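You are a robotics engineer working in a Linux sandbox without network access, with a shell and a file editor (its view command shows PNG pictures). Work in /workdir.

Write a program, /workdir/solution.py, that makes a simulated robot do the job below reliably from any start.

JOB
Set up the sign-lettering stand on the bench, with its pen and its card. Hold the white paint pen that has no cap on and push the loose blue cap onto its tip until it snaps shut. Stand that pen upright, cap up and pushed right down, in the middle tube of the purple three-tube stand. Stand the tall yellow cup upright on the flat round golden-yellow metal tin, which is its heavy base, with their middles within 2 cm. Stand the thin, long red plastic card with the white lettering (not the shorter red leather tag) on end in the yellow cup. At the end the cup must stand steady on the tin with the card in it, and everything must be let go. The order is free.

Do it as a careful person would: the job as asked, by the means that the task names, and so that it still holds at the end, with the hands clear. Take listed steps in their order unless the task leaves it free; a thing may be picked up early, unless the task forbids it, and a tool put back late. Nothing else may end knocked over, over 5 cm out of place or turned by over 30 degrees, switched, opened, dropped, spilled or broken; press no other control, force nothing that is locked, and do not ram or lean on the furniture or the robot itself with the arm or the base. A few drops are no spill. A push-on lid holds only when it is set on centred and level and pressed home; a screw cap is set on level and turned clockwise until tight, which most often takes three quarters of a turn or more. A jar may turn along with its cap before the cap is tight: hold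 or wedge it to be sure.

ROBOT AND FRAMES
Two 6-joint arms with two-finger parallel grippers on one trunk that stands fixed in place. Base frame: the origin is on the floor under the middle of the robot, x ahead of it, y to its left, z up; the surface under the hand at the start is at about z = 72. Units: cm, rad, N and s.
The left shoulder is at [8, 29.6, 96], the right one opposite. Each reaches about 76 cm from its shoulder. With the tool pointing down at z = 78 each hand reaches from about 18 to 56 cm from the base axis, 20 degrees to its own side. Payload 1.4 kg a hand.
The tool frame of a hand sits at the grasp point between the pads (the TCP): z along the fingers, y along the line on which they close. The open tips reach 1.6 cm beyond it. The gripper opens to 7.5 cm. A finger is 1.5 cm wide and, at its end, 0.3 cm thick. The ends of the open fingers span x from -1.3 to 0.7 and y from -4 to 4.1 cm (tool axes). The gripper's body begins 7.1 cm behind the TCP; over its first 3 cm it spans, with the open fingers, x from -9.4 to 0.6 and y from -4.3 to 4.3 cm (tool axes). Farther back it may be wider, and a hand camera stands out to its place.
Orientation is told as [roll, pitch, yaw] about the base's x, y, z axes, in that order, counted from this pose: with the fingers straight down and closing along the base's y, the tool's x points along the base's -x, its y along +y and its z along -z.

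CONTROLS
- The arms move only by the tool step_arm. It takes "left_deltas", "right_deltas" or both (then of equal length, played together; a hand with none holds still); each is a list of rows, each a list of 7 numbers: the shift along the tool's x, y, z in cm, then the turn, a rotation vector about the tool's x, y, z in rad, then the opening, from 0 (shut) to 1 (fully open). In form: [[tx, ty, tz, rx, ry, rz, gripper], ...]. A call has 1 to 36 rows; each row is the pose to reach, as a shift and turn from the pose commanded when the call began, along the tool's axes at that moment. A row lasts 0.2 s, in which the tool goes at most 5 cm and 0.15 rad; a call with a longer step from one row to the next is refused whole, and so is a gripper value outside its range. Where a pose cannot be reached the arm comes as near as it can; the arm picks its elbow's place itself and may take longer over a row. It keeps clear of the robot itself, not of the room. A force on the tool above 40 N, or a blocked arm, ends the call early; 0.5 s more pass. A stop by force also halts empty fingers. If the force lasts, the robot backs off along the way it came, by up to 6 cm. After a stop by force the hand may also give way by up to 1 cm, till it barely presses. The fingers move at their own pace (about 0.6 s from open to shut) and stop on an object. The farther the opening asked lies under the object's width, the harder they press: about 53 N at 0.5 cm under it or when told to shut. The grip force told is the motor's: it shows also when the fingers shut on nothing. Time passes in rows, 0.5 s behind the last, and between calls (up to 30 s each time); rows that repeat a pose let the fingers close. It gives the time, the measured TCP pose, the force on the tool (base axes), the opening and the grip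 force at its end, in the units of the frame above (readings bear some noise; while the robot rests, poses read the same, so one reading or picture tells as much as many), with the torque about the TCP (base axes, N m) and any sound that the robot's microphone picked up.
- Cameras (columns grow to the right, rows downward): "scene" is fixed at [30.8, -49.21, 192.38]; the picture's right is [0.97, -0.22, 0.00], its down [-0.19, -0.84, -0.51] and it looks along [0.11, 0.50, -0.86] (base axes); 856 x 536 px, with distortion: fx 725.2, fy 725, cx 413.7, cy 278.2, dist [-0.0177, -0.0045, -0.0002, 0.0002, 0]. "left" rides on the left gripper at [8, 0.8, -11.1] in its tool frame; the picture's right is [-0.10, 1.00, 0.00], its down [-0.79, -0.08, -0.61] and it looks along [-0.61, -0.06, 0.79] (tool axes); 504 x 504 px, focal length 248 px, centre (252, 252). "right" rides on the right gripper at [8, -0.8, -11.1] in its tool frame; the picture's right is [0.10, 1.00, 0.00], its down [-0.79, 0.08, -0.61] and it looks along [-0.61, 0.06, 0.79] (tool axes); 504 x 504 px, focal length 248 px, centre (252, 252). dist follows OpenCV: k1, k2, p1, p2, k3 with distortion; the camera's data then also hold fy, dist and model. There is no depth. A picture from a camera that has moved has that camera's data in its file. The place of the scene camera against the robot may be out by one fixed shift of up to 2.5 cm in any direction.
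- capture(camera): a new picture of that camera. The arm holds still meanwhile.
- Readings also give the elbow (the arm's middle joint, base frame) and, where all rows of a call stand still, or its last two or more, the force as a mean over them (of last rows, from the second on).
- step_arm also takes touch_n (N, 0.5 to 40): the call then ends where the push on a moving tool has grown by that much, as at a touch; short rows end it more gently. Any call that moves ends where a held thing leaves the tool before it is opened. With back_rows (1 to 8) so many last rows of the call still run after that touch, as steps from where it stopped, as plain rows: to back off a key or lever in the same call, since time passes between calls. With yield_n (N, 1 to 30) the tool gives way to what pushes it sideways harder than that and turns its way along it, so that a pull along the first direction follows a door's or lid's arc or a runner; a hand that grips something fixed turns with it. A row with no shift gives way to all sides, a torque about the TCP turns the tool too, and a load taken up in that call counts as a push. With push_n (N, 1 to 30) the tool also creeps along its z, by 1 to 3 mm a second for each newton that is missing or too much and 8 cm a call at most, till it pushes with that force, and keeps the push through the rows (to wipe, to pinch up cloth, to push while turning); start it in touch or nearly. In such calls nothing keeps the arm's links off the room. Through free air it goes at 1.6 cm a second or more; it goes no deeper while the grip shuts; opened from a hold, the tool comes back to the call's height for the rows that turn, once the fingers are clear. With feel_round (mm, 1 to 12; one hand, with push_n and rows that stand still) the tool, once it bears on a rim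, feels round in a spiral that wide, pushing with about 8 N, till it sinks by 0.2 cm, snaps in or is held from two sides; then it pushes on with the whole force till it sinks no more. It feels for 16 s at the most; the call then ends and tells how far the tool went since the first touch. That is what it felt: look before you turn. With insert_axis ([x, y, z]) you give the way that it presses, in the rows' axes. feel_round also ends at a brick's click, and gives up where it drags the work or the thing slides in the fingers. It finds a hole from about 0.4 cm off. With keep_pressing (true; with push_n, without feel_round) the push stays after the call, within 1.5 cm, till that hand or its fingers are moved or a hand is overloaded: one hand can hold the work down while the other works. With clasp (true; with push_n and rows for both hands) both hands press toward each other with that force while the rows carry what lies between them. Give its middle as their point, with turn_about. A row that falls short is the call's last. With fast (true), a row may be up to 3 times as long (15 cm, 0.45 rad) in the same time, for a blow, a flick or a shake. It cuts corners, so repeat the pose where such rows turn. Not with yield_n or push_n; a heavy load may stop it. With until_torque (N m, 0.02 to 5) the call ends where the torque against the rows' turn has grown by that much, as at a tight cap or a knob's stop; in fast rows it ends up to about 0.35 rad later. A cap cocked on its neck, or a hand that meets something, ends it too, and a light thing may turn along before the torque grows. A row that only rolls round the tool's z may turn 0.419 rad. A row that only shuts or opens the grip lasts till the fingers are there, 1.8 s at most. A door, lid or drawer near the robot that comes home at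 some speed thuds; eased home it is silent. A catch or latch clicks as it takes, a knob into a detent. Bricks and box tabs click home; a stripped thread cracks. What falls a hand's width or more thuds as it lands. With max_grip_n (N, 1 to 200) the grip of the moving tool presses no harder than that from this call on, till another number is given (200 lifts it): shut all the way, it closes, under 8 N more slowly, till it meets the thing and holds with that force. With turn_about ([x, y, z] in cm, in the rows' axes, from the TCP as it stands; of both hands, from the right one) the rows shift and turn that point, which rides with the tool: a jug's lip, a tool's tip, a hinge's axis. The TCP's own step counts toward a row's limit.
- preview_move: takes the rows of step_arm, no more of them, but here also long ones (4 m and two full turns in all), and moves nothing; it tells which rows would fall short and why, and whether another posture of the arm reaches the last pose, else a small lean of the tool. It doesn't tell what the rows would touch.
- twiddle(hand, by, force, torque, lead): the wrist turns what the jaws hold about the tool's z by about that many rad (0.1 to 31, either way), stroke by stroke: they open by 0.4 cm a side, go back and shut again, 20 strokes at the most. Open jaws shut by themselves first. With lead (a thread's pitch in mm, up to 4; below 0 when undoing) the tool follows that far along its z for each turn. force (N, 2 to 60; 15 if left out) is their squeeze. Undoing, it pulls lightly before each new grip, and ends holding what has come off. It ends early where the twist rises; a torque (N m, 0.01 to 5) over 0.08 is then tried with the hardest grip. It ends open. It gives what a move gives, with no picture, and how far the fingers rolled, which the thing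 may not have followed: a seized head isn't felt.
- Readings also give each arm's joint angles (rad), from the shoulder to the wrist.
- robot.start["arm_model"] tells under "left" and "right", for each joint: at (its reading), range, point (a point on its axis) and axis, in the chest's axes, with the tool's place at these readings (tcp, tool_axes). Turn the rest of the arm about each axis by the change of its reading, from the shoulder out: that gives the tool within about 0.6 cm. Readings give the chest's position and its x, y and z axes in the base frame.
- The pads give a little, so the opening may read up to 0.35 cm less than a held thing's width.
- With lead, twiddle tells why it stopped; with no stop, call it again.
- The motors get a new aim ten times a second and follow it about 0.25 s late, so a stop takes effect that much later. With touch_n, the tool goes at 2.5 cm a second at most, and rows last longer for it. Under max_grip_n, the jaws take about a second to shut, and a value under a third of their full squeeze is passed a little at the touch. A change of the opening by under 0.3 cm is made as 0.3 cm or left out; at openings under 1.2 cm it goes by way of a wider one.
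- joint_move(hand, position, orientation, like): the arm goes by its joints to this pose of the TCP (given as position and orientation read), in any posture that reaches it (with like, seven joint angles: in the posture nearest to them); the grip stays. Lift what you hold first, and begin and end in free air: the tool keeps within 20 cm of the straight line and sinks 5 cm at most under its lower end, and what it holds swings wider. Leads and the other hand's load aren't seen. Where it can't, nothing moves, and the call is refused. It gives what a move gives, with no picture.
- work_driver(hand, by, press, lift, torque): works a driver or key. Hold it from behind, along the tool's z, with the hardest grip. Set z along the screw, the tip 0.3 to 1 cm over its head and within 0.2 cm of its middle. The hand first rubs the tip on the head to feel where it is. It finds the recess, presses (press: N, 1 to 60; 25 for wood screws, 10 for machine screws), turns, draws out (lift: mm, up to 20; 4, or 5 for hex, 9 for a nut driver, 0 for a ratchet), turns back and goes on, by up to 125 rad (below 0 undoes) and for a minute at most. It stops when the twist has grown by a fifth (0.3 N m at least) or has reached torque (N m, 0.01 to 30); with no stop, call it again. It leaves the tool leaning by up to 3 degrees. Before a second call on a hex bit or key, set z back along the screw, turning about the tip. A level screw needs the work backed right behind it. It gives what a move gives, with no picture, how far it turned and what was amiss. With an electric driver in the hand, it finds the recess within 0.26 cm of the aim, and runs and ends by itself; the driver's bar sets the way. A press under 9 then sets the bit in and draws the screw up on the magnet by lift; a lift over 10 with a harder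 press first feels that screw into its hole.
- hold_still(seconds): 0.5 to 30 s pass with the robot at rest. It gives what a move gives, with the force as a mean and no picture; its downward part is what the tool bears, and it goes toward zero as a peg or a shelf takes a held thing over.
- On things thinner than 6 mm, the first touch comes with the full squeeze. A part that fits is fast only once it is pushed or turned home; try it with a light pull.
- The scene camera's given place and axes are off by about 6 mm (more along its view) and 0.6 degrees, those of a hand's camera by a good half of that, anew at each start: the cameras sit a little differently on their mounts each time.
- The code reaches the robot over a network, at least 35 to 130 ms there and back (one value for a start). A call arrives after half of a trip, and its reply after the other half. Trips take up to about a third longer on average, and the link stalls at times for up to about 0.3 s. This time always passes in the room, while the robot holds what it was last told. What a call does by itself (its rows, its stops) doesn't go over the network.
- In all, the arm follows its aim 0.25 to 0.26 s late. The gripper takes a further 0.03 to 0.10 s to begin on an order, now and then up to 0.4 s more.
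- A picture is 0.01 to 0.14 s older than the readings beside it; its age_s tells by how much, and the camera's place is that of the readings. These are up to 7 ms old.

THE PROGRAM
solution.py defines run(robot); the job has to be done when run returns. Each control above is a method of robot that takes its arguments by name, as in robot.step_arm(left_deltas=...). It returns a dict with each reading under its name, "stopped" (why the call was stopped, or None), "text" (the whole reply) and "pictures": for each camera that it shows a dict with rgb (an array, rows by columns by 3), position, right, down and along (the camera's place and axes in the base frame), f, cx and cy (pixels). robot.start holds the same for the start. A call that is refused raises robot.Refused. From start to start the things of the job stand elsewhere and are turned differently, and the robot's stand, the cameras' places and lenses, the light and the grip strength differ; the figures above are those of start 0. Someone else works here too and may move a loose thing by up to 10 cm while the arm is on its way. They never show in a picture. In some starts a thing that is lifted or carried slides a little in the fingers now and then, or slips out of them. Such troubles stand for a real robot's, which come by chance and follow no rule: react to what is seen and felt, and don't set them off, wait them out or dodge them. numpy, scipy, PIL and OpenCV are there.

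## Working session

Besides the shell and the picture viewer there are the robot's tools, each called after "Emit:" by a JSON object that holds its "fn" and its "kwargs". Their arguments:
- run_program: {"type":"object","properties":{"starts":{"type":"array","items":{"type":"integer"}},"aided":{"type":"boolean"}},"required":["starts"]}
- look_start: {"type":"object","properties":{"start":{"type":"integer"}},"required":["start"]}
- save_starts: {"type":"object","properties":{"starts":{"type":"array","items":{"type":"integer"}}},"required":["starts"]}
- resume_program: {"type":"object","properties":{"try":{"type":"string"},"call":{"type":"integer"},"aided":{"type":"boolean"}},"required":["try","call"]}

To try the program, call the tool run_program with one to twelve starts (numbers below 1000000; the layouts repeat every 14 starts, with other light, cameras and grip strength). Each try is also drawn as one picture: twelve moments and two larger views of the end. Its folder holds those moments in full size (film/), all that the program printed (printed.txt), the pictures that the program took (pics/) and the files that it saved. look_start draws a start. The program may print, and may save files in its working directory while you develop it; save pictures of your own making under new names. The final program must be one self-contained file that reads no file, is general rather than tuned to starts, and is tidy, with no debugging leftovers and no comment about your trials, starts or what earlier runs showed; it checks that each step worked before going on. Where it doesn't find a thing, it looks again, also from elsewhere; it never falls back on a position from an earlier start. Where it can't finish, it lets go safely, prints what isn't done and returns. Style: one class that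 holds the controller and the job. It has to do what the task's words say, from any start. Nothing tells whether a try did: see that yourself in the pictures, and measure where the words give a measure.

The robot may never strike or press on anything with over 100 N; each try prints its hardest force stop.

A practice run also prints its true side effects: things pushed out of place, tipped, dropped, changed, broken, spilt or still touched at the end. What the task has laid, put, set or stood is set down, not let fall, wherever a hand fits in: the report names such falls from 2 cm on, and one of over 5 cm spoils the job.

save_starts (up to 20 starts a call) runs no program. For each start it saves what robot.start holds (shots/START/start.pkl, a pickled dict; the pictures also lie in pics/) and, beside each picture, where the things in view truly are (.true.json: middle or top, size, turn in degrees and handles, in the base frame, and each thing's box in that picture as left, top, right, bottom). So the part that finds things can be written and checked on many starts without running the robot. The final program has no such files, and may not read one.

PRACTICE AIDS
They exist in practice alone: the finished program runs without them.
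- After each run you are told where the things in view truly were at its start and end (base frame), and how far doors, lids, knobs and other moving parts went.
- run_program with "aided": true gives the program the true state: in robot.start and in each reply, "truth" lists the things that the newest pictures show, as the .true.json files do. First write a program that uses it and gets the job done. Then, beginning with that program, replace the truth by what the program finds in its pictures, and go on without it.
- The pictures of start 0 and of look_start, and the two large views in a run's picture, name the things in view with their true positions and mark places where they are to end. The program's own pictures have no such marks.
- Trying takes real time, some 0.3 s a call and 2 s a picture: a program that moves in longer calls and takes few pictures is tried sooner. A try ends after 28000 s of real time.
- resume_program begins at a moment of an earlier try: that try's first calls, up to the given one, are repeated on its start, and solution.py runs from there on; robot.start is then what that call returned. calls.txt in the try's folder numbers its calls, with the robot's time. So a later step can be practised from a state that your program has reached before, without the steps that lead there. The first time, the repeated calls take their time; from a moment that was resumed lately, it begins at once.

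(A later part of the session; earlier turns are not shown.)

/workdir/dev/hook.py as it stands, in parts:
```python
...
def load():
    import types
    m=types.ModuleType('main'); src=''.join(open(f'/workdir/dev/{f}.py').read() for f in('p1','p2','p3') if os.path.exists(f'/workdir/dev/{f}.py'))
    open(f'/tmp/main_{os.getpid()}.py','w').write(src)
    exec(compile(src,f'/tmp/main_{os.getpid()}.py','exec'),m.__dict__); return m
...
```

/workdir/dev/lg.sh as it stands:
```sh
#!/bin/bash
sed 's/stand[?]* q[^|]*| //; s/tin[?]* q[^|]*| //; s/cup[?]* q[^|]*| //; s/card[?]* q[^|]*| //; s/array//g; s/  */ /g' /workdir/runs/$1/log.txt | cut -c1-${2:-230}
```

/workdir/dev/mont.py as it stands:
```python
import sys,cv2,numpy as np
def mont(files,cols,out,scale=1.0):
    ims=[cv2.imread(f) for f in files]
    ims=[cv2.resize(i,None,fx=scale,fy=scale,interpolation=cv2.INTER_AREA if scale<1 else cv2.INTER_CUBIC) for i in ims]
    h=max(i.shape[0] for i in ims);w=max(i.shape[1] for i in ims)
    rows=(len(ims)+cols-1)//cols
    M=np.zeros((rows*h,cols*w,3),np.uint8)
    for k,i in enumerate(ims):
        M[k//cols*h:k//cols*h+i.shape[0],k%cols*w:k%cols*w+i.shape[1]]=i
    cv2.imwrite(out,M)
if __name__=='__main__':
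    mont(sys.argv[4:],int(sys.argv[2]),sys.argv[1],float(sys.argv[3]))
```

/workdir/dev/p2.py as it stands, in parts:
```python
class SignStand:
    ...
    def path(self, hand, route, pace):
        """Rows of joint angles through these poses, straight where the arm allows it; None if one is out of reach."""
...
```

```bash
cd /workdir; sed 's/array//g; s/  */ /g; s/stand[?]* q[^|]*| //;s/| pen.*//' runs/012_start1/log.txt | cut -c1-200
```

```text
[150] look l ['cup'] True 0.1s cup q0.94 s1.0 m1[ 0.24 0.06 -0.03] | card q1.00 s1.0 m3[ 0.27 0.02 -0.03]
[151] move left [50.2 33.2 79.1] err [-0.18 0.03 -0.01] [0. 0.2 0. ] F[-3.2, -0.4, 1.0]
[152] grip left 0 200 w 6.27 f 59.0
[153] move left [50.2 33.3 81.6] err [-0.43 0.02 -0.51] [0. 1.1 0.1] F[-0.7, -0.2, -2.6]
[154] look l ['cup'] True 0.1s cup q0.89 s0.9 m0[0.14 0.03 0.19] | card q1.00 s1.0 m1[ 0.27 0.02 -0.03]
[155] move left [46.7 33.2 82. ] err [-0.35 -0.04 -0.4 ] [-0. 1. 0.1] F[4.9, 0.4, -3.7]
[156] look l ['cup'] True 0.1s cup q0.89 s0.9 m0[0.16 0.11 0.1 ] | card q1.00 s1.0 m0[ 0.27 0.02 -0.03]
[156] [1.11 0.01 2.33] [-0.5 0. -0.86] 6.27 58.4 {'name': 'pen cup', 'centre': [46.3, 33.0, 78.9], 'size': [6.4, 6.4, 9.0], 'yaw': -119.0, 'tilt': 2, 'foot_top_z': [74.2, 83.5]}
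[157] move left [43.3 30. 82. ] err [-0.46 0. -0.41] [ 0. 1.2 -0.2] F[4.6, 0.5, -1.3]
[158] look l ['cup'] True 0.1s cup q0.86 s0.9 m0[ 0.18 -0.02 0.21] | card q1.00 s0.8 m1[ 0.27 0.02 -0.03]
[158] [1.11 0.01 2.33] [-0.5 0.01 -0.86] 6.27 59.4 {'name': 'pen cup', 'centre': [42.8, 30.2, 78.8], 'size': [6.4, 6.4, 9.0], 'yaw': -119.0, 'tilt': 3, 'foot_top_z': [74.1, 83.6]}
[159] move left [39.9 27.1 82. ] err [-0.25 -0.03 -0.28] [ 0. 0.7 -0.1] F[3.9, 0.2, -1.5]
[160] look l ['cup'] True 0.1s cup q0.90 s0.9 m0[0.04 0.02 0.24] | card q1.00 s0.5 m0[ 0.22 0.04 -0.03] 
[160] [1.11 0.01 2.33] [-0.5 0.01 -0.86] 6.27 58.9 {'name': 'pen cup', 'centre': [39.6, 27.2, 78.9], 'size': [6.4, 6.4, 9.0], 'yaw': -119.0, 'tilt': 4, 'foot_top_z': [74.2, 83.7]}
[161] move left [39.6 24.1 82. ] err [-0.27 0.02 -0.27] [ 0.1 0.4 -0.1] F[-2.2, 1.5, -0.2]
[162] look l ['cup'] True 0.1s cup q0.89 s0.9 m0[0.07 0.04 0.21] 
[162] [1.11 0.01 2.32] [-0.5 0.01 -0.86] 6.27 58.9 {'name': 'pen cup', 'centre': [39.3, 24.2, 79.0], 'size': [6.4, 6.4, 9.0], 'yaw': -119.0, 'tilt': 4, 'foot_top_z': [74.2, 83.8]}
[163] move left [39.4 21.2 82. ] err [-0.27 0.01 -0.26] [ 0.1 0.6 -0.3] F[-3.2, 2.1, 0.1]
[164] look l ['cup'] True 0.1s cup q0.91 s0.9 m0[ 0.01 -0.04 0.19] 
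[164] [1.11 0.01 2.32] [-0.5 0.01 -0.86] 6.27 58.8 {'name': 'pen cup', 'centre': [39.1, 21.3, 79.0], 'size': [6.4, 6.4, 9.0], 'yaw': -119.0, 'tilt': 5, 'foot_top_z': [74.2, 83.8]}
[165] move left [39.1 18.2 82. ] err [-0.25 -0.03 -0.19] [-0. 0.5 -0.2] F[-2.4, 2.8, 0.5]
[166] look l ['cup'] True 0.1s tin? q1.00 s0.3 m-1 | cup q0.89 s0.9 m0[ 0.04 -0.06 0.12]
[166] [1.11 0.01 2.32] [-0.5 0.01 -0.86] 6.27 58.8 {'name': 'pen cup', 'centre': [38.8, 18.3, 79.1], 'size': [6.4, 6.4, 9.0], 'yaw': -119.0, 'tilt': 5, 'foot_top_z': [74.2, 83.9]}
[167] move left [38.9 15.1 82. ] err [-0.25 0.02 -0.21] [-0.2 0.4 0. ] F[-2.5, 2.4, 0.2]
[168] look l ['cup'] True 0.1s tin q1.00 s0.5 m3[ 0.21 -0.06 0.03] | cup q0.89 s0.9 m0[ 0.06 -0.02 0.14]
[168] [1.11 0.01 2.32] [-0.5 0.01 -0.86] 6.27 59.0 {'name': 'pen cup', 'centre': [38.5, 15.3, 79.1], 'size': [6.4, 6.4, 9.0], 'yaw': -119.0, 'tilt': 5, 'foot_top_z': [74.2, 84.0]}
[169] travel left [46.6 -1.9 83.1] err [-0.18 0.02 -0.03] [ 0.1 0.4 -0. ] F[-0.6, 0.2, 0.6]
[170] look l ['cup'] False 0.4s tin q1.00 s0.7 m1[ 0.21 -0.06 0.03] | cup? q0.50 s0.9 m-1 
[171] look l ['tin'] True 0.1s tin q1.00 s0.7 m0[ 0.21 -0.06 0.03] | cup? q0.51 s0.9 m-1 
[174] move left [46.6 -1.9 81.7] err [-0.07 0.01 -0.11] [ 0. -0.1 -0.1] F[0.9, -0.6, -1.0]
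[175] look l ['tin', 'cup'] False 0.3s tin q1.00 s0.7 m0[ 0.21 -0.06 0.03] | cup? q0.47 s0.9 m-1
[176] move left [46.6 -1.9 80.8] err [-0.02 0.09 0.24] [-0.1 0. 0.2] F[-0.5, 1.6, 1.6]
[178] grip left 7.790000000000001 w 7.49 f 0.0
[179] move left [44.8 -0.5 85. ] err [-0.02 -0.09 -0.23] [ 0. 0.1 -0.1] F[5.0, -3.2, -0.2]
[179] release left 1.6 
[179] put left tin 1.0 1.0 -4.5 0.4 
[180] look l ['cup'] True 0.1s tin q1.00 s0.7 m1[ 0.22 -0.07 0.03] | cup q0.81 s0.7 m1[ 0.21 -0.03 0. ] 
[181] grip left 4.95 w 5.0 f 0.3
[182] travel left [52.4 28.3 80.3] err [0.07 0.02 0.23] [-0.4 -0.4 0.3] F[-0.1, 0.1, 2.3]
[183] look l ['card'] True 0.1s tin q1.00 s0.5 m5[ 0.22 -0.07 0.03] | cup? q0.44 s0.3 m-1 | card q0.98 s1.0 m2[ 0.24 0.03 -0.03] 
[186] move left [52.3 27.2 77.5] err [-0.04 0.05 0.01] [ 0.1 0.2 -0.2] F[-0.3, -0.4, -0.1]
[187] look l ['card'] True 0.1s tin? q1.00 s0.3 m-1 | card q1.00 s1.0 m2[ 0.23 0.03 -0.03]
[188] move left [52.2 26.1 74.4] err [-0.03 -0.09 0.09] [-0.1 -0.1 -0.1] F[1.2, 0.0, 1.4]
[189] look l ['card'] True 0.1s card q0.98 s1.0 m0[ 0.23 0.03 -0.03]
[190] move left [52.2 25.9 73.6] err [-0.14 0.02 0.13] [-0.2 0.2 -0.2] F[-2.5, 1.7, 2.3]
[191] grip left 0 25 w 2.89 f 22.2
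[192] move left [52.1 25.9 75.2] err [-0.24 0.01 -0.36] [ 0.1 0.6 -0.2] F[3.7, -0.6, -2.8]
[193] look l ['card'] True 0.1s card q0.97 s0.8 m0[0.19 0.08 0.06]
[193] take left card 
[194] grip right 2.3 w 2.34 f 0.1
[195] travel left [44. 16.3 83.5] err [-0.15 0.05 -0.23] [0.2 0.5 0.2] F[1.0, -0.3, 2.7]
[196] look l ['card'] True 0.1s tin q0.75 s0.5 m4[ 0.21 -0.07 0.03] | cup? q0.48 s0.6 m-1 | card q0.74 s0.8 m1[ 0.14 0.07 -0.01] 
[197] travel right [39. 5. 86.6] err [-0.11 -0.02 -0.2 ] [-0.2 0.3 0.3] F[-1.4, -1.4, 3.3]
[197] meet left -1.0 . 
[198] look r ['card'] True 0.1s cup? q0.66 s0.4 m-1 | card q0.98 s0.8 m1[ 0.2 0.03 -0.01] 
[199] move right [40.1 7.9 84.6] err [ 0.05 -0.02 0.08] [-0.2 -0.1 0.2] F[-1.3, -2.5, 2.8]
[200] look r ['card'] True 0.1s cup? q0.46 s0.2 m-1 | card q1.00 s0.8 m3[ 0.18 -0.01 -0. ] 
[201] move right [40.9 9.1 84.4] err [0.04 0.04 0.17] [ 0.2 -0.3 -0.1] F[-1.8, -2.6, 1.8]
[202] look r ['card'] True 0.1s card q1.00 s0.8 m2[ 0.16 -0.03 0. ] 
[203] move right [42.1 10.6 84.2] err [0.05 0. 0.12] [ 0.4 -0.4 0.2] F[-1.9, -2.2, 1.3]
[204] grip right 0 200 w 0.31 f 58.9
[205] grip left 4.49 w 4.49 f 0.1
[206] move left [41.9 20.1 84.7] err [-0.02 0.02 -0.09] [-0.1 0.1 0.3] F[2.5, -0.9, -2.6]
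[206] release left 
[207] look r ['card'] True 0.1s card q0.88 s0.7 m3[ 0.12 0.03 -0.02] 
[207] hand_over left 
[209] travel right [46.5 -2.1 92.1] err [0.17 0.01 0.59] [ 0.1 -0.6 -0.3] F[0.6, 2.1, 0.9]
[210] look r ['card'] True 0.1s tin q0.86 s0.6 m6[ 0.2 -0.05 0.03] | cup? q0.28 s1.0 m-1 | card q1.00 s0.7 m9[ 0.2 -0.04 0.15] 
[211] look r ['cup'] False 0.3s tin q0.87 s0.6 m3[ 0.2 -0.05 0.03] | cup? q0.32 s1.0 m-1 | card q1.00 s0.7 m5[ 0.11 -0.07 0.21] 
[212] travel right [ 46. -24. 92.7] err [ 0.01 -0.14 -0.18] [-0.2 0.1 0.1] F[3.3, 1.5, 0.6]
[214] travel left [44.7 -0. 87.8] err [-0.06 0. 0.1 ] [-0.2 -0.1 -0.2] F[-5.0, 4.4, -0.9]
[215] look l ['cup'] False 0.2s tin? q0.53 s0.6 m-1 | cup? q0.55 s0.8 m-1 
[216] travel left [43.7 1.3 87.8] err [ 0.01 0.03 -0.24] [0.1 0.3 0. ] F[3.9, -2.8, -0.2]
[217] look l ['cup'] False 0.2s tin? q0.61 s0.7 m-1 | cup? q0.26 s0.7 m-1 
[218] travel left [51.3 4.7 86.6] err [ 0.02 0.18 -0.12] [0.2 0.2 0.4] F[4.0, -2.7, 0.6]
[219] look l ['cup'] False 0.3s tin? q0.61 s0.7 m-1 | cup? q0.31 s0.7 m-1 | card q1.00 s0.3 m3[ 0.25 -0.07 -0.11] 
[220] travel left [34.1 1.9 87.8] err [-0.16 0.25 -0.14] [ 0.2 0.6 -0.1] F[1.5, 0.6, -1.1]
[221] look l ['cup'] False 0.2s tin? q0.68 s0.7 m-1 | cup? q0.64 s0.4 m-1 
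[222] travel left [33. 26. 96.] err [-0.09 0.04 -0.01] [-0.2 0.3 -0.3] F[1.1, -0.2, -1.6]
[223] travel right [ 43.4 -16.7 87.8] err [-0.2 -0.12 -0.15] [-0.1 -0. 0.1] F[0.3, -0.3, 1.3]
[224] look r ['cup'] True 0.1s tin q1.00 s0.6 m0[ 0.14 -0.15 0.03] | cup q0.83 s0.8 m171[-0.06 -0.37 -0.03] | card q0.89 s0.7 m5[ 0.09 -0.15 -0.03] 
[224] find cup 
[224] FAIL put right cup 4.5 -4.1 3.73 0.4 the card can't be brought to the cup
[224] FAIL stand_card the card can't be brought to the cup
```

```bash
cd /workdir; cat > dev/tr.py <<'E'
import pickle,numpy as np,sys,glob
sys.path.insert(0,'/workdir/dev'); import hook
last={}
for k in sorted(int(f.split('/')[-1][:-4]) for f in glob.glob(f'runs/{sys.argv[1]}/st/*.pkl')):
    T=pickle.load(open(f'runs/{sys.argv[1]}/st/{k}.pkl','rb'))['truth']
    for n in sys.argv[2].split(','):
        t=T.get(hook.NAMES[n])
        if t and (n not in last or np.abs(np.array(t['centre'])-last[n]).max()>0.15): print(k,n,t['centre'],t['yaw'],t.get('tilt')); last[n]=t['centre']
E
python3 dev/tr.py 012_start1 cup,tin | tail -8; python3 dev/mont.py view/a.png 2 0.7 runs/012_start1/ov/{180,183,210,215}.jpg
```

```text
162 cup [39.3, 24.2, 79.0] -119.0 4
164 cup [39.1, 21.3, 79.0] -119.0 5
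166 cup [38.8, 18.3, 79.1] -119.0 5
168 cup [38.5, 15.3, 79.1] -119.0 5
170 cup [46.3, -1.7, 80.3] -169.0 1
175 cup [46.3, -1.9, 78.9] -169.0 1
180 cup [46.4, -1.9, 78.5] -169.0 0
183 cup [47.3, -0.4, 78.5] 171.0 0
```

View /workdir/view/a.png

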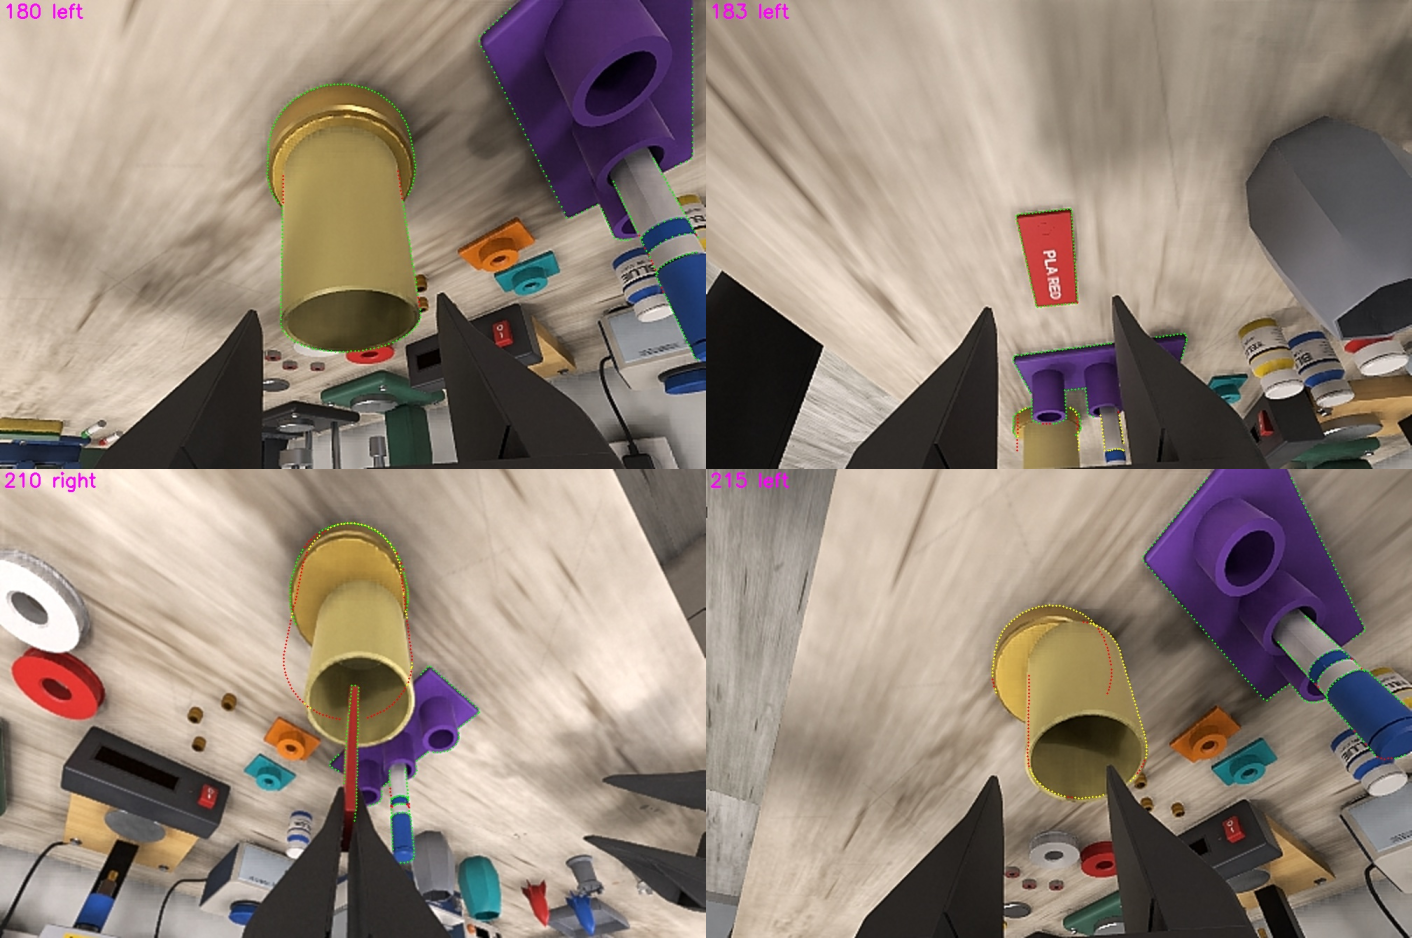

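```bash
cd /workdir; cat dev/tab.py; python3 - <<'E'
import json,glob,numpy as np
for s in range(14):
    T={}
    for f in glob.glob(f'shots/{s}/pics/*.true.json'):
        j=json.load(open(f)); 
        for t in (j if isinstance(j,list) else j.get('things',j.get('truth'))): T.setdefault(t['name'],t)
    c=lambda n:np.array(T[n].get('centre',T[n].get('middle')))[:2] if n in T else np.full(2,np.nan)
    st=c('paint pen stand'); print(s,st,'pen',(c('paint pen')-st).round(1),'tin',(c('wax tin')-st).round(1),'cup',(c('pen cup')-st).round(1),'card',(c('colour swatch')-st).round(1),T['colour swatch']['yaw'],'cap',(c('paint pen cap')-st).round(1))
print({n:(np.array(t['centre'][:2])-st).round(1).tolist()+[t['size']] for n,t in T.items() if 'centre' in t and 'size' in t})
E
```

```text
import json,pickle,glob,sys
names=["paint pen","paint pen cap","paint pen stand","paint pen stand middle well","pen cup","wax tin","colour swatch"]
for s in range(20):
    T={}
    for c in ['scene','left','right']:
        for t in json.load(open(f'shots/{s}/pics/000_{c}.true.json'))['things']:
            T.setdefault(t['name'],t)
    st=pickle.load(open(f'shots/{s}/start.pkl','rb'))
    print('==',s,st['left_position'],st['right_position'],st['chest position'],st['pictures']['scene']['position'],st['pictures']['scene']['f'],st['pictures']['scene']['rgb'].shape)
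    for n in names:
        t=T.get(n)
        if t: print('   ',n,t.get('centre',t.get('top')),t['size'],t['yaw'],t.get('tilt'),t.get('foot_top_z'))
        else: print('   ',n,'MISSING')
    print('    others',[(n,t.get('centre')) for n,t in T.items() if n not in names])
0 [54. 15.] pen [ -3.9 -19.9] tin [ -5.1 -11. ] cup [-1.2 25.6] card [-5.3 17.1] -156.0 cap [ -6. -38.]
1 [54. 10.] pen [ -3.9 -19.9] tin [ -7.4 -12. ] cup [-3.9 23.3] card [-2.2 13.4] -94.0 cap [ -6. -38.]
2 [54. 10.] pen [ -3.9 -19.9] tin [ -4.9 -11.5] cup [-3.9 18.3] card [-15.6  17.7] 103.0 cap [ -6. -38.]
3 [54.  5.] pen [ -3.9 -19.9] tin [ -6.4 -12.4] cup [-7.6 21.4] card [-16.9  23. ] -87.0 cap [ -6. -38.]
4 [49.  5.] pen [ -3.9 -19.9] tin [ -9.2 -10.8] cup [-4.3 26.1] card [ 1.9 10.9] -42.0 cap [ -6. -38.]
5 [54. 10.] pen [ -3.9 -19.9] tin [ -4.2 -11.3] cup [-0.9 22. ] card [-16.6   3.6] -18.0 cap [ -6. -38.]
6 [59. 15.] pen [ -3.9 -19.9] tin [ -6.  -10.4] cup [-0.4 13.3] card [-13.5   6.5] -70.0 cap [ -6. -38.]
7 [59. 10.] pen [ -3.9 -19.9] tin [-10.2 -11.7] cup [ 1. 18.] card [-2.1  9. ] 158.0 cap [ -6. -38.]
8 [54. 10.] pen [ -3.9 -19.9] tin [ -3.9 -10.8] cup [-0.7 24.9] card [-13.2  -0.1] 166.0 cap [ -6. -38.]
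9 [54. 10.] pen [ -3.9 -19.9] tin [ -3.6 -11.4] cup [-3.8 24.4] card [-12.4  23. ] 156.0 cap [ -6. -38.]
10 [54. 15.] pen [ -3.9 -19.9] tin [ -2.3 -12.1] cup [ 0.7 22.6] card [-13.4   7.1] 153.0 cap [ -6. -38.]
11 [49. 10.] pen [ -3.9 -19.9] tin [ -9.3 -11.2] cup [-5.6 25. ] card [-15.8   8.6] -166.0 cap [ -6. -38.]
12 [54. 10.] pen [ -3.9 -19.9] tin [-5.7 -9.7] cup [-3.9 24.8] card [-14.2   1.7] 170.0 cap [ -6. -38.]
13 [54. 15.] pen [ -3.9 -19.9] tin [-4.8 -9.3] cup [-7.6 17.9] card [-18.9   3.8] -111.0 cap [ -6. -38.]
{'paint pen': [-3.9, -19.9, [1.6, 1.6, 12.3]], 'pen cup': [-7.6, 17.9, [6.4, 6.4, 9.0]], 'wax tin': [-4.8, -9.3, [8.4, 8.4, 2.0]], 'colour swatch': [-18.9, 3.8, [7.5, 3.0, 0.4]], 'paint pen stand': [0.0, 0.0, [15.0, 7.0, 4.8]], 'badge front': [7.2, -58.5, [5.8, 5.8, 0.6]], 'paint pen cap': [-6.0, -38.0, [1.8, 1.8, 4.0]], 'badge back': [7.2, -50.0, [5.4, 5.4, 0.7]], 'leather key tag': [9.0, -68.0, [6.0, 3.4, 0.5]], 'printed vase': [11.1, 17.1, [6.1, 6.2, 9.0]], 'paint pot cap': [13.5, 2.5, [2.6, 2.6, 1.3]], 'printed mount': [7.0, -8.5, [5.0, 3.6, 1.8]]}
```

```bash
cd /workdir; ls; ls dev; wc -l dev/p1.py dev/p2.py dev/p3.py; cat dev/p1.py
```

```text
dev
pics
runs
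shots
solution.py
start0
view
D.pkl
S.pkl
__pycache__
base.py
crop.py
e1.py
exp1.py
fing.py
hook.py
kin.py
lg.sh
mont.py
p1.py
p2.py
p3.py
pc.py
rp.py
shape.py
shape2.py
t1.py
t10.py
t2.py
t3.py
t4.py
t5.py
t6.py
t7.py
t8.py
t9.py
tab.py
tr.py
vis.py
  335 dev/p1.py
  420 dev/p2.py
  345 dev/p3.py
 1100 total
"""Sets up the sign-lettering stand.

The left hand holds the cap and the right hand the pen while the two are pushed together. The left hand then
stands the pen in the middle tube and the cup on the tin, and hands the card over to be lowered into the cup.
Things are found by fitting their outlines in the hand cameras' pictures. One Kalman filter keeps the poses
of the things together with the errors of the arms' readings. Poses are 4 x 4 matrices, lengths are in cm.
"""

from itertools import product
from types import SimpleNamespace as Record

import cv2
import numpy as np
from numpy.linalg import inv, norm
from scipy.spatial import ConvexHull
from scipy.spatial.transform import Rotation

X, Y, Z = np.eye(3)
BENCH = 72.0
FULL_OPENING = 7.5
JOINTS = [0, 1, 3, 4, 5, 6]
STIFFNESS = 100 * np.array([80, 80, 80, 10, 10, 10])  # N cm per rad
FRICTION_LAG = np.radians([0.2, 0.5, 0.3, 0.22, 0.25, 0.25])
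JOINT_OFFSET = np.radians([1.0, 1.2, 1.5, 4.0, 2.5, 3.0])
JOINT_PLAY = np.radians([0.15, 0.2, 0.25, 0.4, 0.35, 0.4])
ON_BENCH = (5, 5, 0.04, 0.003, 0.003, 0.6)  # how far a thing may stray: shifts in cm, turns in rad
IN_HAND = (0.4, 0.08, 0.4, 0.03, 0.12, 0.03)
PADS = np.array([-0.2, 0, 1.1])  # where the fingers bear on a thing, in tool axes

# A finger's outline in tool axes; y counts outward from its inner face.
FINGER = np.array([[0.66, 2.2, -4.5], [0.66, 1.14, -2], [0.66, 0.74, -1], [0.66, 0.28, 1.63], [0.66, 0, 1.63],
                   [-0.43, 0, 1.63], [-1.87, 0, 0], [-2.71, 0, -1.5], [-5.58, 0, -4]])
LAST_ROW = 322  # the gripper's body fills the picture below this row
HUES = {"blue": (220, 16, 0.45), "red": (0, 14, 0.5), "purple": (268, 18, 0.35), "yellow": (48, 12, 0.34)}
OPPONENT = np.array([[0.4, 0.4, 0.4], [1.4, -1.4, 0], [0.8, 0.8, -1.6]], np.float32)

# Measures along each thing's own z, from its middle.
PEN_TAIL, PEN_BAND, PEN_SHOULDER, PEN_NECK, PEN_TIP = -6.12, (1.44, 2.28), 3.26, 5.06, 6.17
PEN_RADIUS, CAP_RADIUS, CAP_BORE, CUP_RADIUS = 0.79, 0.86, 0.56, 3.2
CAP_END, CUP_END, CARD_END, TIN_END = 2.0, 4.5, 3.73, 1.0
CUP_FLOOR, TUBE_FLOOR, TUBE_MOUTH = -4.1, -1.6, 2.35
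CAP_SEAT = PEN_SHOULDER + CAP_END


def rot(vector):
    vector = np.array(vector, float)
    return Rotation.from_rotvec(vector.reshape(-1, 3)).as_matrix().reshape(vector.shape + (3,))


def pose(place=(0, 0, 0), axes=np.eye(3)):
    place = np.asarray(place, float)
    result = np.zeros(np.broadcast_shapes(place.shape[:-1], axes.shape[:-2]) + (4, 4))
    result[..., :3, :3], result[..., :3, 3], result[..., 3, 3] = axes, place, 1
    return result


def turn(axis, degrees):
    return pose(axes=rot(np.multiply.outer(np.radians(degrees), axis)))


def hand_pose(place, yaw, tilt):
    """Fingers down, then tilted away from the camera's side, then turned about the vertical."""
    return pose(place) @ turn(Z, yaw) @ turn(Y, 180 - np.asarray(tilt))


def apply(frame, points):
    return points @ frame[:3, :3].T + frame[:3, 3]


def twist(start, end):
    """The shift and the rotation vector that lead from one pose to another."""
    return np.r_[end[:3, 3] - start[:3, 3], Rotation.from_matrix(end[:3, :3] @ start[:3, :3].T).as_rotvec()]


def nudge(frame, step):
    return pose(frame[:3, 3] + step[:3], rot(step[3:]) @ frame[:3, :3])


def swing(start, end):
    """The smallest rotation vector that turns one direction into another."""
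    axis = np.cross(start, end)
    return axis / (norm(axis) + 1e-12) * np.arctan2(norm(axis), start @ end)


def heading(vector):
    return np.degrees(np.arctan2(vector[1], vector[0]))


def grid(*values):
    return np.array(list(product(*values)), float).T


def ramp(value, zero, one):
    return np.clip((value - zero) / (one - zero), 0, 1)


def solid(corners, colour=None):
    """A convex body: its corners, its bounding planes and a sparse cover of its edges with points."""
    hull = ConvexHull(corners)
    ends = corners[np.vstack([hull.simplices[:, pair] for pair in ([0, 1], [1, 2], [0, 2])])]
    cover = np.vstack([ends[:, 0] * share + ends[:, 1] * (1 - share) for share in np.linspace(0, 1, 9)])
    cover = cover[np.unique(np.floor(cover / 1.3), axis=0, return_index=True)[1]]
    return Record(corners=corners, colour=colour, planes=np.unique(hull.equations.round(4), axis=0),
                  cover=np.vstack([cover, corners[:: 1 + len(corners) // 24]]))


def lathe(profile, colour=None, x=0.0):
    angle = np.arange(36) * np.pi / 18
    return solid(np.vstack([np.c_[x + r * np.cos(angle), r * np.sin(angle), np.full(36, z)] for r, z in profile]), colour)


def block(xs, ys, zs, colour=None):
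    return solid(grid(xs, ys, zs).T, colour)


def cap_body(z):
    return lathe([(CAP_RADIUS, z - CAP_END), (CAP_RADIUS, z + CAP_END - 0.18), (0.68, z + CAP_END)], "blue")


def catalogue():
    """The things of the job. A rest is a way to lie on the bench. Mark and patch are the middle of the thing's
    colour and the range of its area as seen, in square cm."""
    upright, lying = lambda height: pose(height * Z), lambda height: pose(height * Z) @ turn(Y, 90)
    barrel = lathe([(PEN_RADIUS, PEN_TAIL), (PEN_RADIUS, PEN_SHOULDER - 0.13), (0.65, PEN_SHOULDER)], "white")
    neck = lathe([(0.52, PEN_SHOULDER), (0.52, PEN_NECK - 0.12), (0.4, PEN_NECK)], "white")
    nib = lathe([(0.21, PEN_NECK), (0.08, PEN_TIP)], "blue")
    tubes = [lathe([(1.53, -2.2), (1.53, TUBE_MOUTH)], "purple", x) for x in (-5, 0, 5)]
    plate = block((-7.4, 7.4), (-3.42, 3.42), (-2.4, -1.8), "purple")
    tin = lathe([(4.16, -TIN_END), (4.16, TIN_END - 0.43), (3.73, TIN_END)], "yellow")
    cup = lathe([(CUP_RADIUS, -CUP_END), (CUP_RADIUS, CUP_END)], "yellow")
    card = block((-0.15, 0.15), (-1.47, 1.47), (-CARD_END, CARD_END), "red")
    plain = dict(mark=np.zeros(3), round=True, pose=None, holder=None, freedom=np.zeros((6, 6)), doubt=0, origin=None)
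    return {name: Record(**{**plain, "name": name, **traits}) for name, traits in {
        "stand": dict(parts=[plate] + tubes, colour="purple", rests=[upright(2.4)], patch=(25, 200), mark=-Z, round=False),
        "tin": dict(parts=[tin], colour="yellow", rests=[upright(TIN_END)], patch=(15, 180)),
        "cup": dict(parts=[cup], colour="yellow", rests=[upright(CUP_END), lying(3.2)], patch=(15, 180)),
        "card": dict(parts=[card], colour="red", rests=[lying(0.16)], patch=(3, 32), round=False),
        "pen": dict(parts=[barrel, neck, nib], colour="blue", rests=[lying(0.8)], patch=(0.35, 2.6), mark=1.86 * Z),
        "cap": dict(parts=[cap_body(0)], colour="blue", rests=[upright(CAP_END), lying(0.87)], patch=(1.5, 12)),
    }.items()}


def gripper_parts():
    """The two convex pieces of a finger on the +y side, and the fixed parts of a hand."""
    def piece(sections):
        return solid(np.array([[x, y, z] for z, back, thick in sections for x in (0.66, back) for y in (0, thick)]))

    finger = [piece([(1.63, -0.43, 0.28), (0, -1.87, 0.56), (-1.5, -2.71, 0.9)]),
              piece([(-1.5, -2.71, 0.9), (-4.5, -6.2, 2.2), (-6.8, -9.2, 2.4)])]
    fixed = [block((-9.4, 0.7), (-4.8, 4.8), (-11, -6.8)), lathe([(3.6, -26), (3.6, -11)], x=-4.4),
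             block((0, 9.8), (-2.6, 2.6), (-14, -9.3))]
    return finger, fixed


def project(view, points):
    return points[:, :2] / np.maximum(points[:, 2:], 0.5) * view.focal + view.centre


def sample(image, pixels):
    pixels = pixels.astype(np.float32)
    return cv2.remap(image, pixels[..., 0], pixels[..., 1], cv2.INTER_LINEAR, borderMode=cv2.BORDER_REPLICATE)


def develop(picture, gain):
    """The picture in balanced colours, with a map for each colour that tells how much a pixel looks like it."""
    rgb = cv2.GaussianBlur(picture["rgb"].astype(np.float32) * gain, (0, 0), 0.7)
    hue, saturation, value = cv2.split(cv2.cvtColor(cv2.GaussianBlur(rgb, (0, 0), 0.7), cv2.COLOR_RGB2HSV))
    like = {name: ramp(np.abs((hue - middle + 180) % 360 - 180), span + 4, span - 4)
            * ramp(saturation, least - 0.08, least + 0.08) * ramp(value, 20, 35)
            for name, (middle, span, least) in HUES.items()}
    like["dark"] = ramp(value, 105, 75) * ramp(saturation, 0.4, 0.25)
    like["bore"] = like["blue"]
    like["white"] = ramp(saturation, 0.35, 0.25) * ramp(value, 45, 65)
    return Record(opponent=rgb @ OPPONENT.T, like=like, focal=picture["f"], centre=np.array([picture["cx"], picture["cy"]]),
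                  warmth=cv2.GaussianBlur(rgb[..., 0] - rgb[..., 2], (0, 0), 1.0) / (value + 5), blobs={})


def blobs(view, colour):
    """The middles and areas of the patches of one colour."""
    if colour not in view.blobs:
        mask = (view.like[colour][:LAST_ROW] > 0.5).astype(np.uint8)
        _, _, stats, middles = cv2.connectedComponentsWithStats(mask)
        view.blobs[colour] = [(middle, area) for middle, area in zip(middles[1:], stats[1:, 4]) if area >= 10]
    return view.blobs[colour]


def outline(view, thing, frame):
    """Points on the outline of a thing at this pose in the camera's axes, with their outward normals in the
    picture and the colour that lies inside of them."""
    shapes = []
    for part in thing.parts:
        corners = apply(frame, part.corners)
        corners = corners[cv2.convexHull(project(view, corners).astype(np.float32), returnPoints=False)[:, 0]]
        pixels = project(view, corners)
        sides = np.roll(pixels, -1, 0) - pixels
        lengths = norm(sides, axis=1) + 1e-9
        shapes.append((corners, pixels, sides[:, ::-1] * [1, -1] / lengths[:, None], lengths))
    points, normals, colours = [], [], []
    for index, (corners, _, outward, lengths) in enumerate(shapes):
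        run = np.r_[0, np.cumsum(lengths)]
        marks = np.arange(min(1.2, run[-1] / 2), run[-1], max(2.5, run[-1] / 160))
        side = np.clip(np.searchsorted(run, marks) - 1, 0, len(lengths) - 1)
        first, second, share = corners[side], np.roll(corners, -1, 0)[side], (marks - run[side]) / lengths[side]
        share = share * first[:, 2] / (share * first[:, 2] + (1 - share) * second[:, 2] + 1e-9)
        spots = first + (second - first) * share[:, None]
        free = np.ones(len(spots), bool)
        for other, (_, pixels, bounds, _) in enumerate(shapes):
            if other != index and thing.parts[other].colour == thing.parts[index].colour:
                beyond = (project(view, spots) @ bounds.T - (pixels * bounds).sum(1)).max(1)
                free &= beyond > (1.5 if other < index else -0.3)
        points.append(spots[free])
        normals.append(outward[side][free])
        colours += [thing.parts[index].colour] * free.sum()
    points, normals, colours = np.vstack(points), np.vstack(normals), np.array(colours)
    axis, angle = frame[:3, 2], np.arange(24) * np.pi / 12
    radial = np.c_[np.cos(angle), np.sin(angle)] @ frame[:3, :2].T
    rings = []
    if thing.name == "pen":
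        height = (points - frame[:3, 3]) @ axis
        colours = np.where((PEN_BAND[0] < height) & (height < PEN_BAND[1]), "blue", colours)
        rings = [(PEN_RADIUS, z, radial, way * axis, "blue") for z, way in zip(PEN_BAND, (-1, 1))]
    elif thing.name == "cap":
        rings = [(CAP_BORE, -CAP_END, -axis, -radial, "bore")]
    for radius, z, surface, outward, colour in rings:
        spots = frame[:3, 3] + radius * radial + z * axis
        facing, pixels = (surface * spots).sum(1) / norm(spots, axis=1) < -0.3, project(view, spots)
        across = (project(view, spots + 0.01 * np.cross(axis, radial)) - pixels)[:, ::-1] * [1, -1]
        across *= np.sign((across * (project(view, spots + 0.01 * outward) - pixels)).sum(1))[:, None]
        across /= norm(across, axis=1)[:, None] + 1e-12
        points, normals = np.vstack([points, spots[facing]]), np.vstack([normals, across[facing]])
        colours = np.append(colours, np.full(facing.sum(), colour))
    return points, normals, colours


def in_sight(view, points, screens):
    """Which points lie in the picture and behind none of the screens, each given by its bounding planes."""
    pixels = project(view, points)
    clear = (points[:, 2] > 3) & (pixels.min(1) > 5) & (pixels[:, 0] < 2 * view.centre[0] - 5) & (pixels[:, 1] < LAST_ROW)
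    for planes in screens:
        slope = points @ planes[:, :3].T + 1e-9
        crossing = -planes[:, 3] / slope
        enter = np.where(slope < 0, crossing, 0).max(1)
        leave = np.where(slope > 0, crossing, 1).min(1)
        clear &= np.maximum(enter, 0) >= np.minimum(leave, 0.98)
    return clear


def find_edges(view, pixels, normals, colours, reach):
    """How far along its normal the edge of its colour lies from each pixel, and how sure that is: 1 if the
    colours on its two sides are right, 0.5 for any edge close by where colour tells little, 0 for none."""
    steps = np.arange(-reach - 3, reach + 3.01, 0.5)
    lines = pixels[:, None] + normals[:, None] * steps[None, :, None]
    along = normals[:, None, ::-1] * [1, -1]
    shades = np.mean([sample(view.opponent, lines + side * along) for side in (-1, 0, 1)], 0)
    contrast = norm(shades[:, 8:-4] - shades[:, 4:-8], axis=2)
    like, white = np.zeros(lines.shape[:2], np.float32), colours == "white"
    for colour in set(colours):
        like[colours == colour] = sample(view.like[colour], lines[colours == colour])
    if white.any():
        warmth = sample(view.warmth, lines[white])
        like[white] *= ramp(warmth - min(0.05, np.percentile(warmth, 20)), 0.08, 0.04)
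    steps, count, each = steps[6:-6], len(steps) - 12, np.arange(len(pixels))
    inside, outside = (np.mean([like[:, i:i + count] for i in range(first, first + 4)], 0) for first in (0, 9))
    border = inside * (1 - np.where(white, 0.6, 1)[:, None] * outside)
    faint = (white | (colours == "bore")) & (reach <= 4)
    best = (np.sqrt(contrast) * (border + 0.5 * faint[:, None]) * np.exp(-0.5 * (steps / reach) ** 2)).argmax(1)
    for _ in range(3):
        best = np.clip(best, 1, count - 2)
        best += np.argmax([contrast[each, best + i] for i in (-1, 0, 1)], 0) - 1
    found = (best > 0) & (best < count - 1)
    best = np.clip(best, 1, count - 2)
    before, peak, after = (contrast[each, best + i] for i in (-1, 0, 1))
    offsets = steps[best] + 0.5 * np.clip(0.5 * (before - after) / (before - 2 * peak + after - 1e-6), -1, 1)
    return offsets, (found & (peak > 7)) * np.maximum(border[each, best] > 0.25, 0.5 * faint)


def edge_slopes(view, points, normals, pivot):
    """How the edges move along their normals as the points shift, and turn about the pivot."""
    shift = np.c_[normals, -(normals * points[:, :2]).sum(1) / points[:, 2]] * view.focal / points[:, 2:]
    return np.c_[shift, np.cross(points - pivot, shift)]


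def arm_model(model, chest):
    """An arm's joints at the start, with the point where its last two axes meet."""
    at, limits, point, axis = (np.array(model[key], float)[JOINTS] for key in ("at", "range", "point", "axis"))
    point, axis = point + chest, axis / norm(axis, axis=1)[:, None]
    home = pose(model["tcp"] + chest, Rotation.from_matrix(np.array(model["tool_axes"]).T).as_matrix())
    wrist = point[5] + axis[5] * ((point[4] - point[5]) @ axis[5])
    return Record(at=at, limits=limits, point=point, axis=axis, home=home, wrist=wrist)


def forward(arm, angles):
    """The tool's pose and the Jacobian at these joint angles."""
    frame, points, axes = pose(0 * angles[..., :3]), [], []
    for point, axis, turned in zip(arm.point, arm.axis, np.moveaxis(rot(arm.axis * (angles - arm.at)[..., None]), -3, 0)):
        points.append(frame[..., :3, :] @ np.r_[point, 1])
        axes.append(frame[..., :3, :3] @ axis)
        frame = frame @ pose(point - turned @ point, turned)
    frame = frame @ arm.home
    return frame, np.moveaxis(np.concatenate([np.cross(axes, frame[..., :3, 3] - np.array(points)), axes], -1), 0, -1)


def strain(arm, angles, point, force):
    """How far the joints' aims must lead the joints for the hand to press with a force at a point."""
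    frame, jacobian = forward(arm, angles)
    wrench = np.concatenate([force, np.cross(point - frame[..., :3, 3], force)], -1)
    return (wrench[..., None] * jacobian).sum(-2) / STIFFNESS


def inverse(arm, frames):
    """The joint angles for tool poses, and how far the elbow is from being stretched out (below 0: out of reach)."""
    normal = arm.axis[1]

    def in_plane(vector):
        return vector @ (Z + 1j * np.cross(normal, Z))

    moved = frames.reshape(-1, 4, 4) @ inv(arm.home)
    wrist = moved[:, :3] @ np.r_[arm.wrist, 1] - arm.point[0]
    base = np.angle(wrist @ (X + 1j * Y) / ((arm.wrist - arm.point[0]) @ (X + 1j * Y)))
    undo = rot(np.outer(-base, Z))
    wrist, axes = (undo @ wrist[..., None])[..., 0], undo @ moved[:, :3, :3]
    last = axes @ arm.axis[5]
    bend = np.arccos(np.clip(last @ normal, -1, 1)) - np.arccos(arm.axis[5] @ normal)
    pitch = np.angle(in_plane(last) / in_plane(arm.axis[5]))
    span = in_plane(wrist - arm.point[1] + arm.point[0]) - in_plane(arm.wrist - arm.point[3]) * np.exp(1j * pitch)
    upper, lower = in_plane(arm.point[2] - arm.point[1]), in_plane(arm.point[3] - arm.point[2])
    cosine = (abs(span) ** 2 - abs(upper) ** 2 - abs(lower) ** 2) / (2 * abs(upper * lower))
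    elbow = np.arccos(np.clip(cosine, -1, 1)) - np.angle(lower / upper)
    shoulder = np.angle(span / (upper + lower * np.exp(1j * elbow)))
    rest = (rot(np.outer(pitch, normal)) @ rot(np.outer(bend, arm.axis[4]))).swapaxes(1, 2) @ axes
    angles = arm.at + np.c_[base * arm.axis[0, 2], shoulder, elbow, pitch - shoulder - elbow, bend,
                            Rotation.from_matrix(rest).as_rotvec() @ arm.axis[5]]
    angles[:, [3, 5]] = (angles[:, [3, 5]] + np.pi) % (2 * np.pi) - np.pi
    return angles, 2 * (0.96 - cosine)
```

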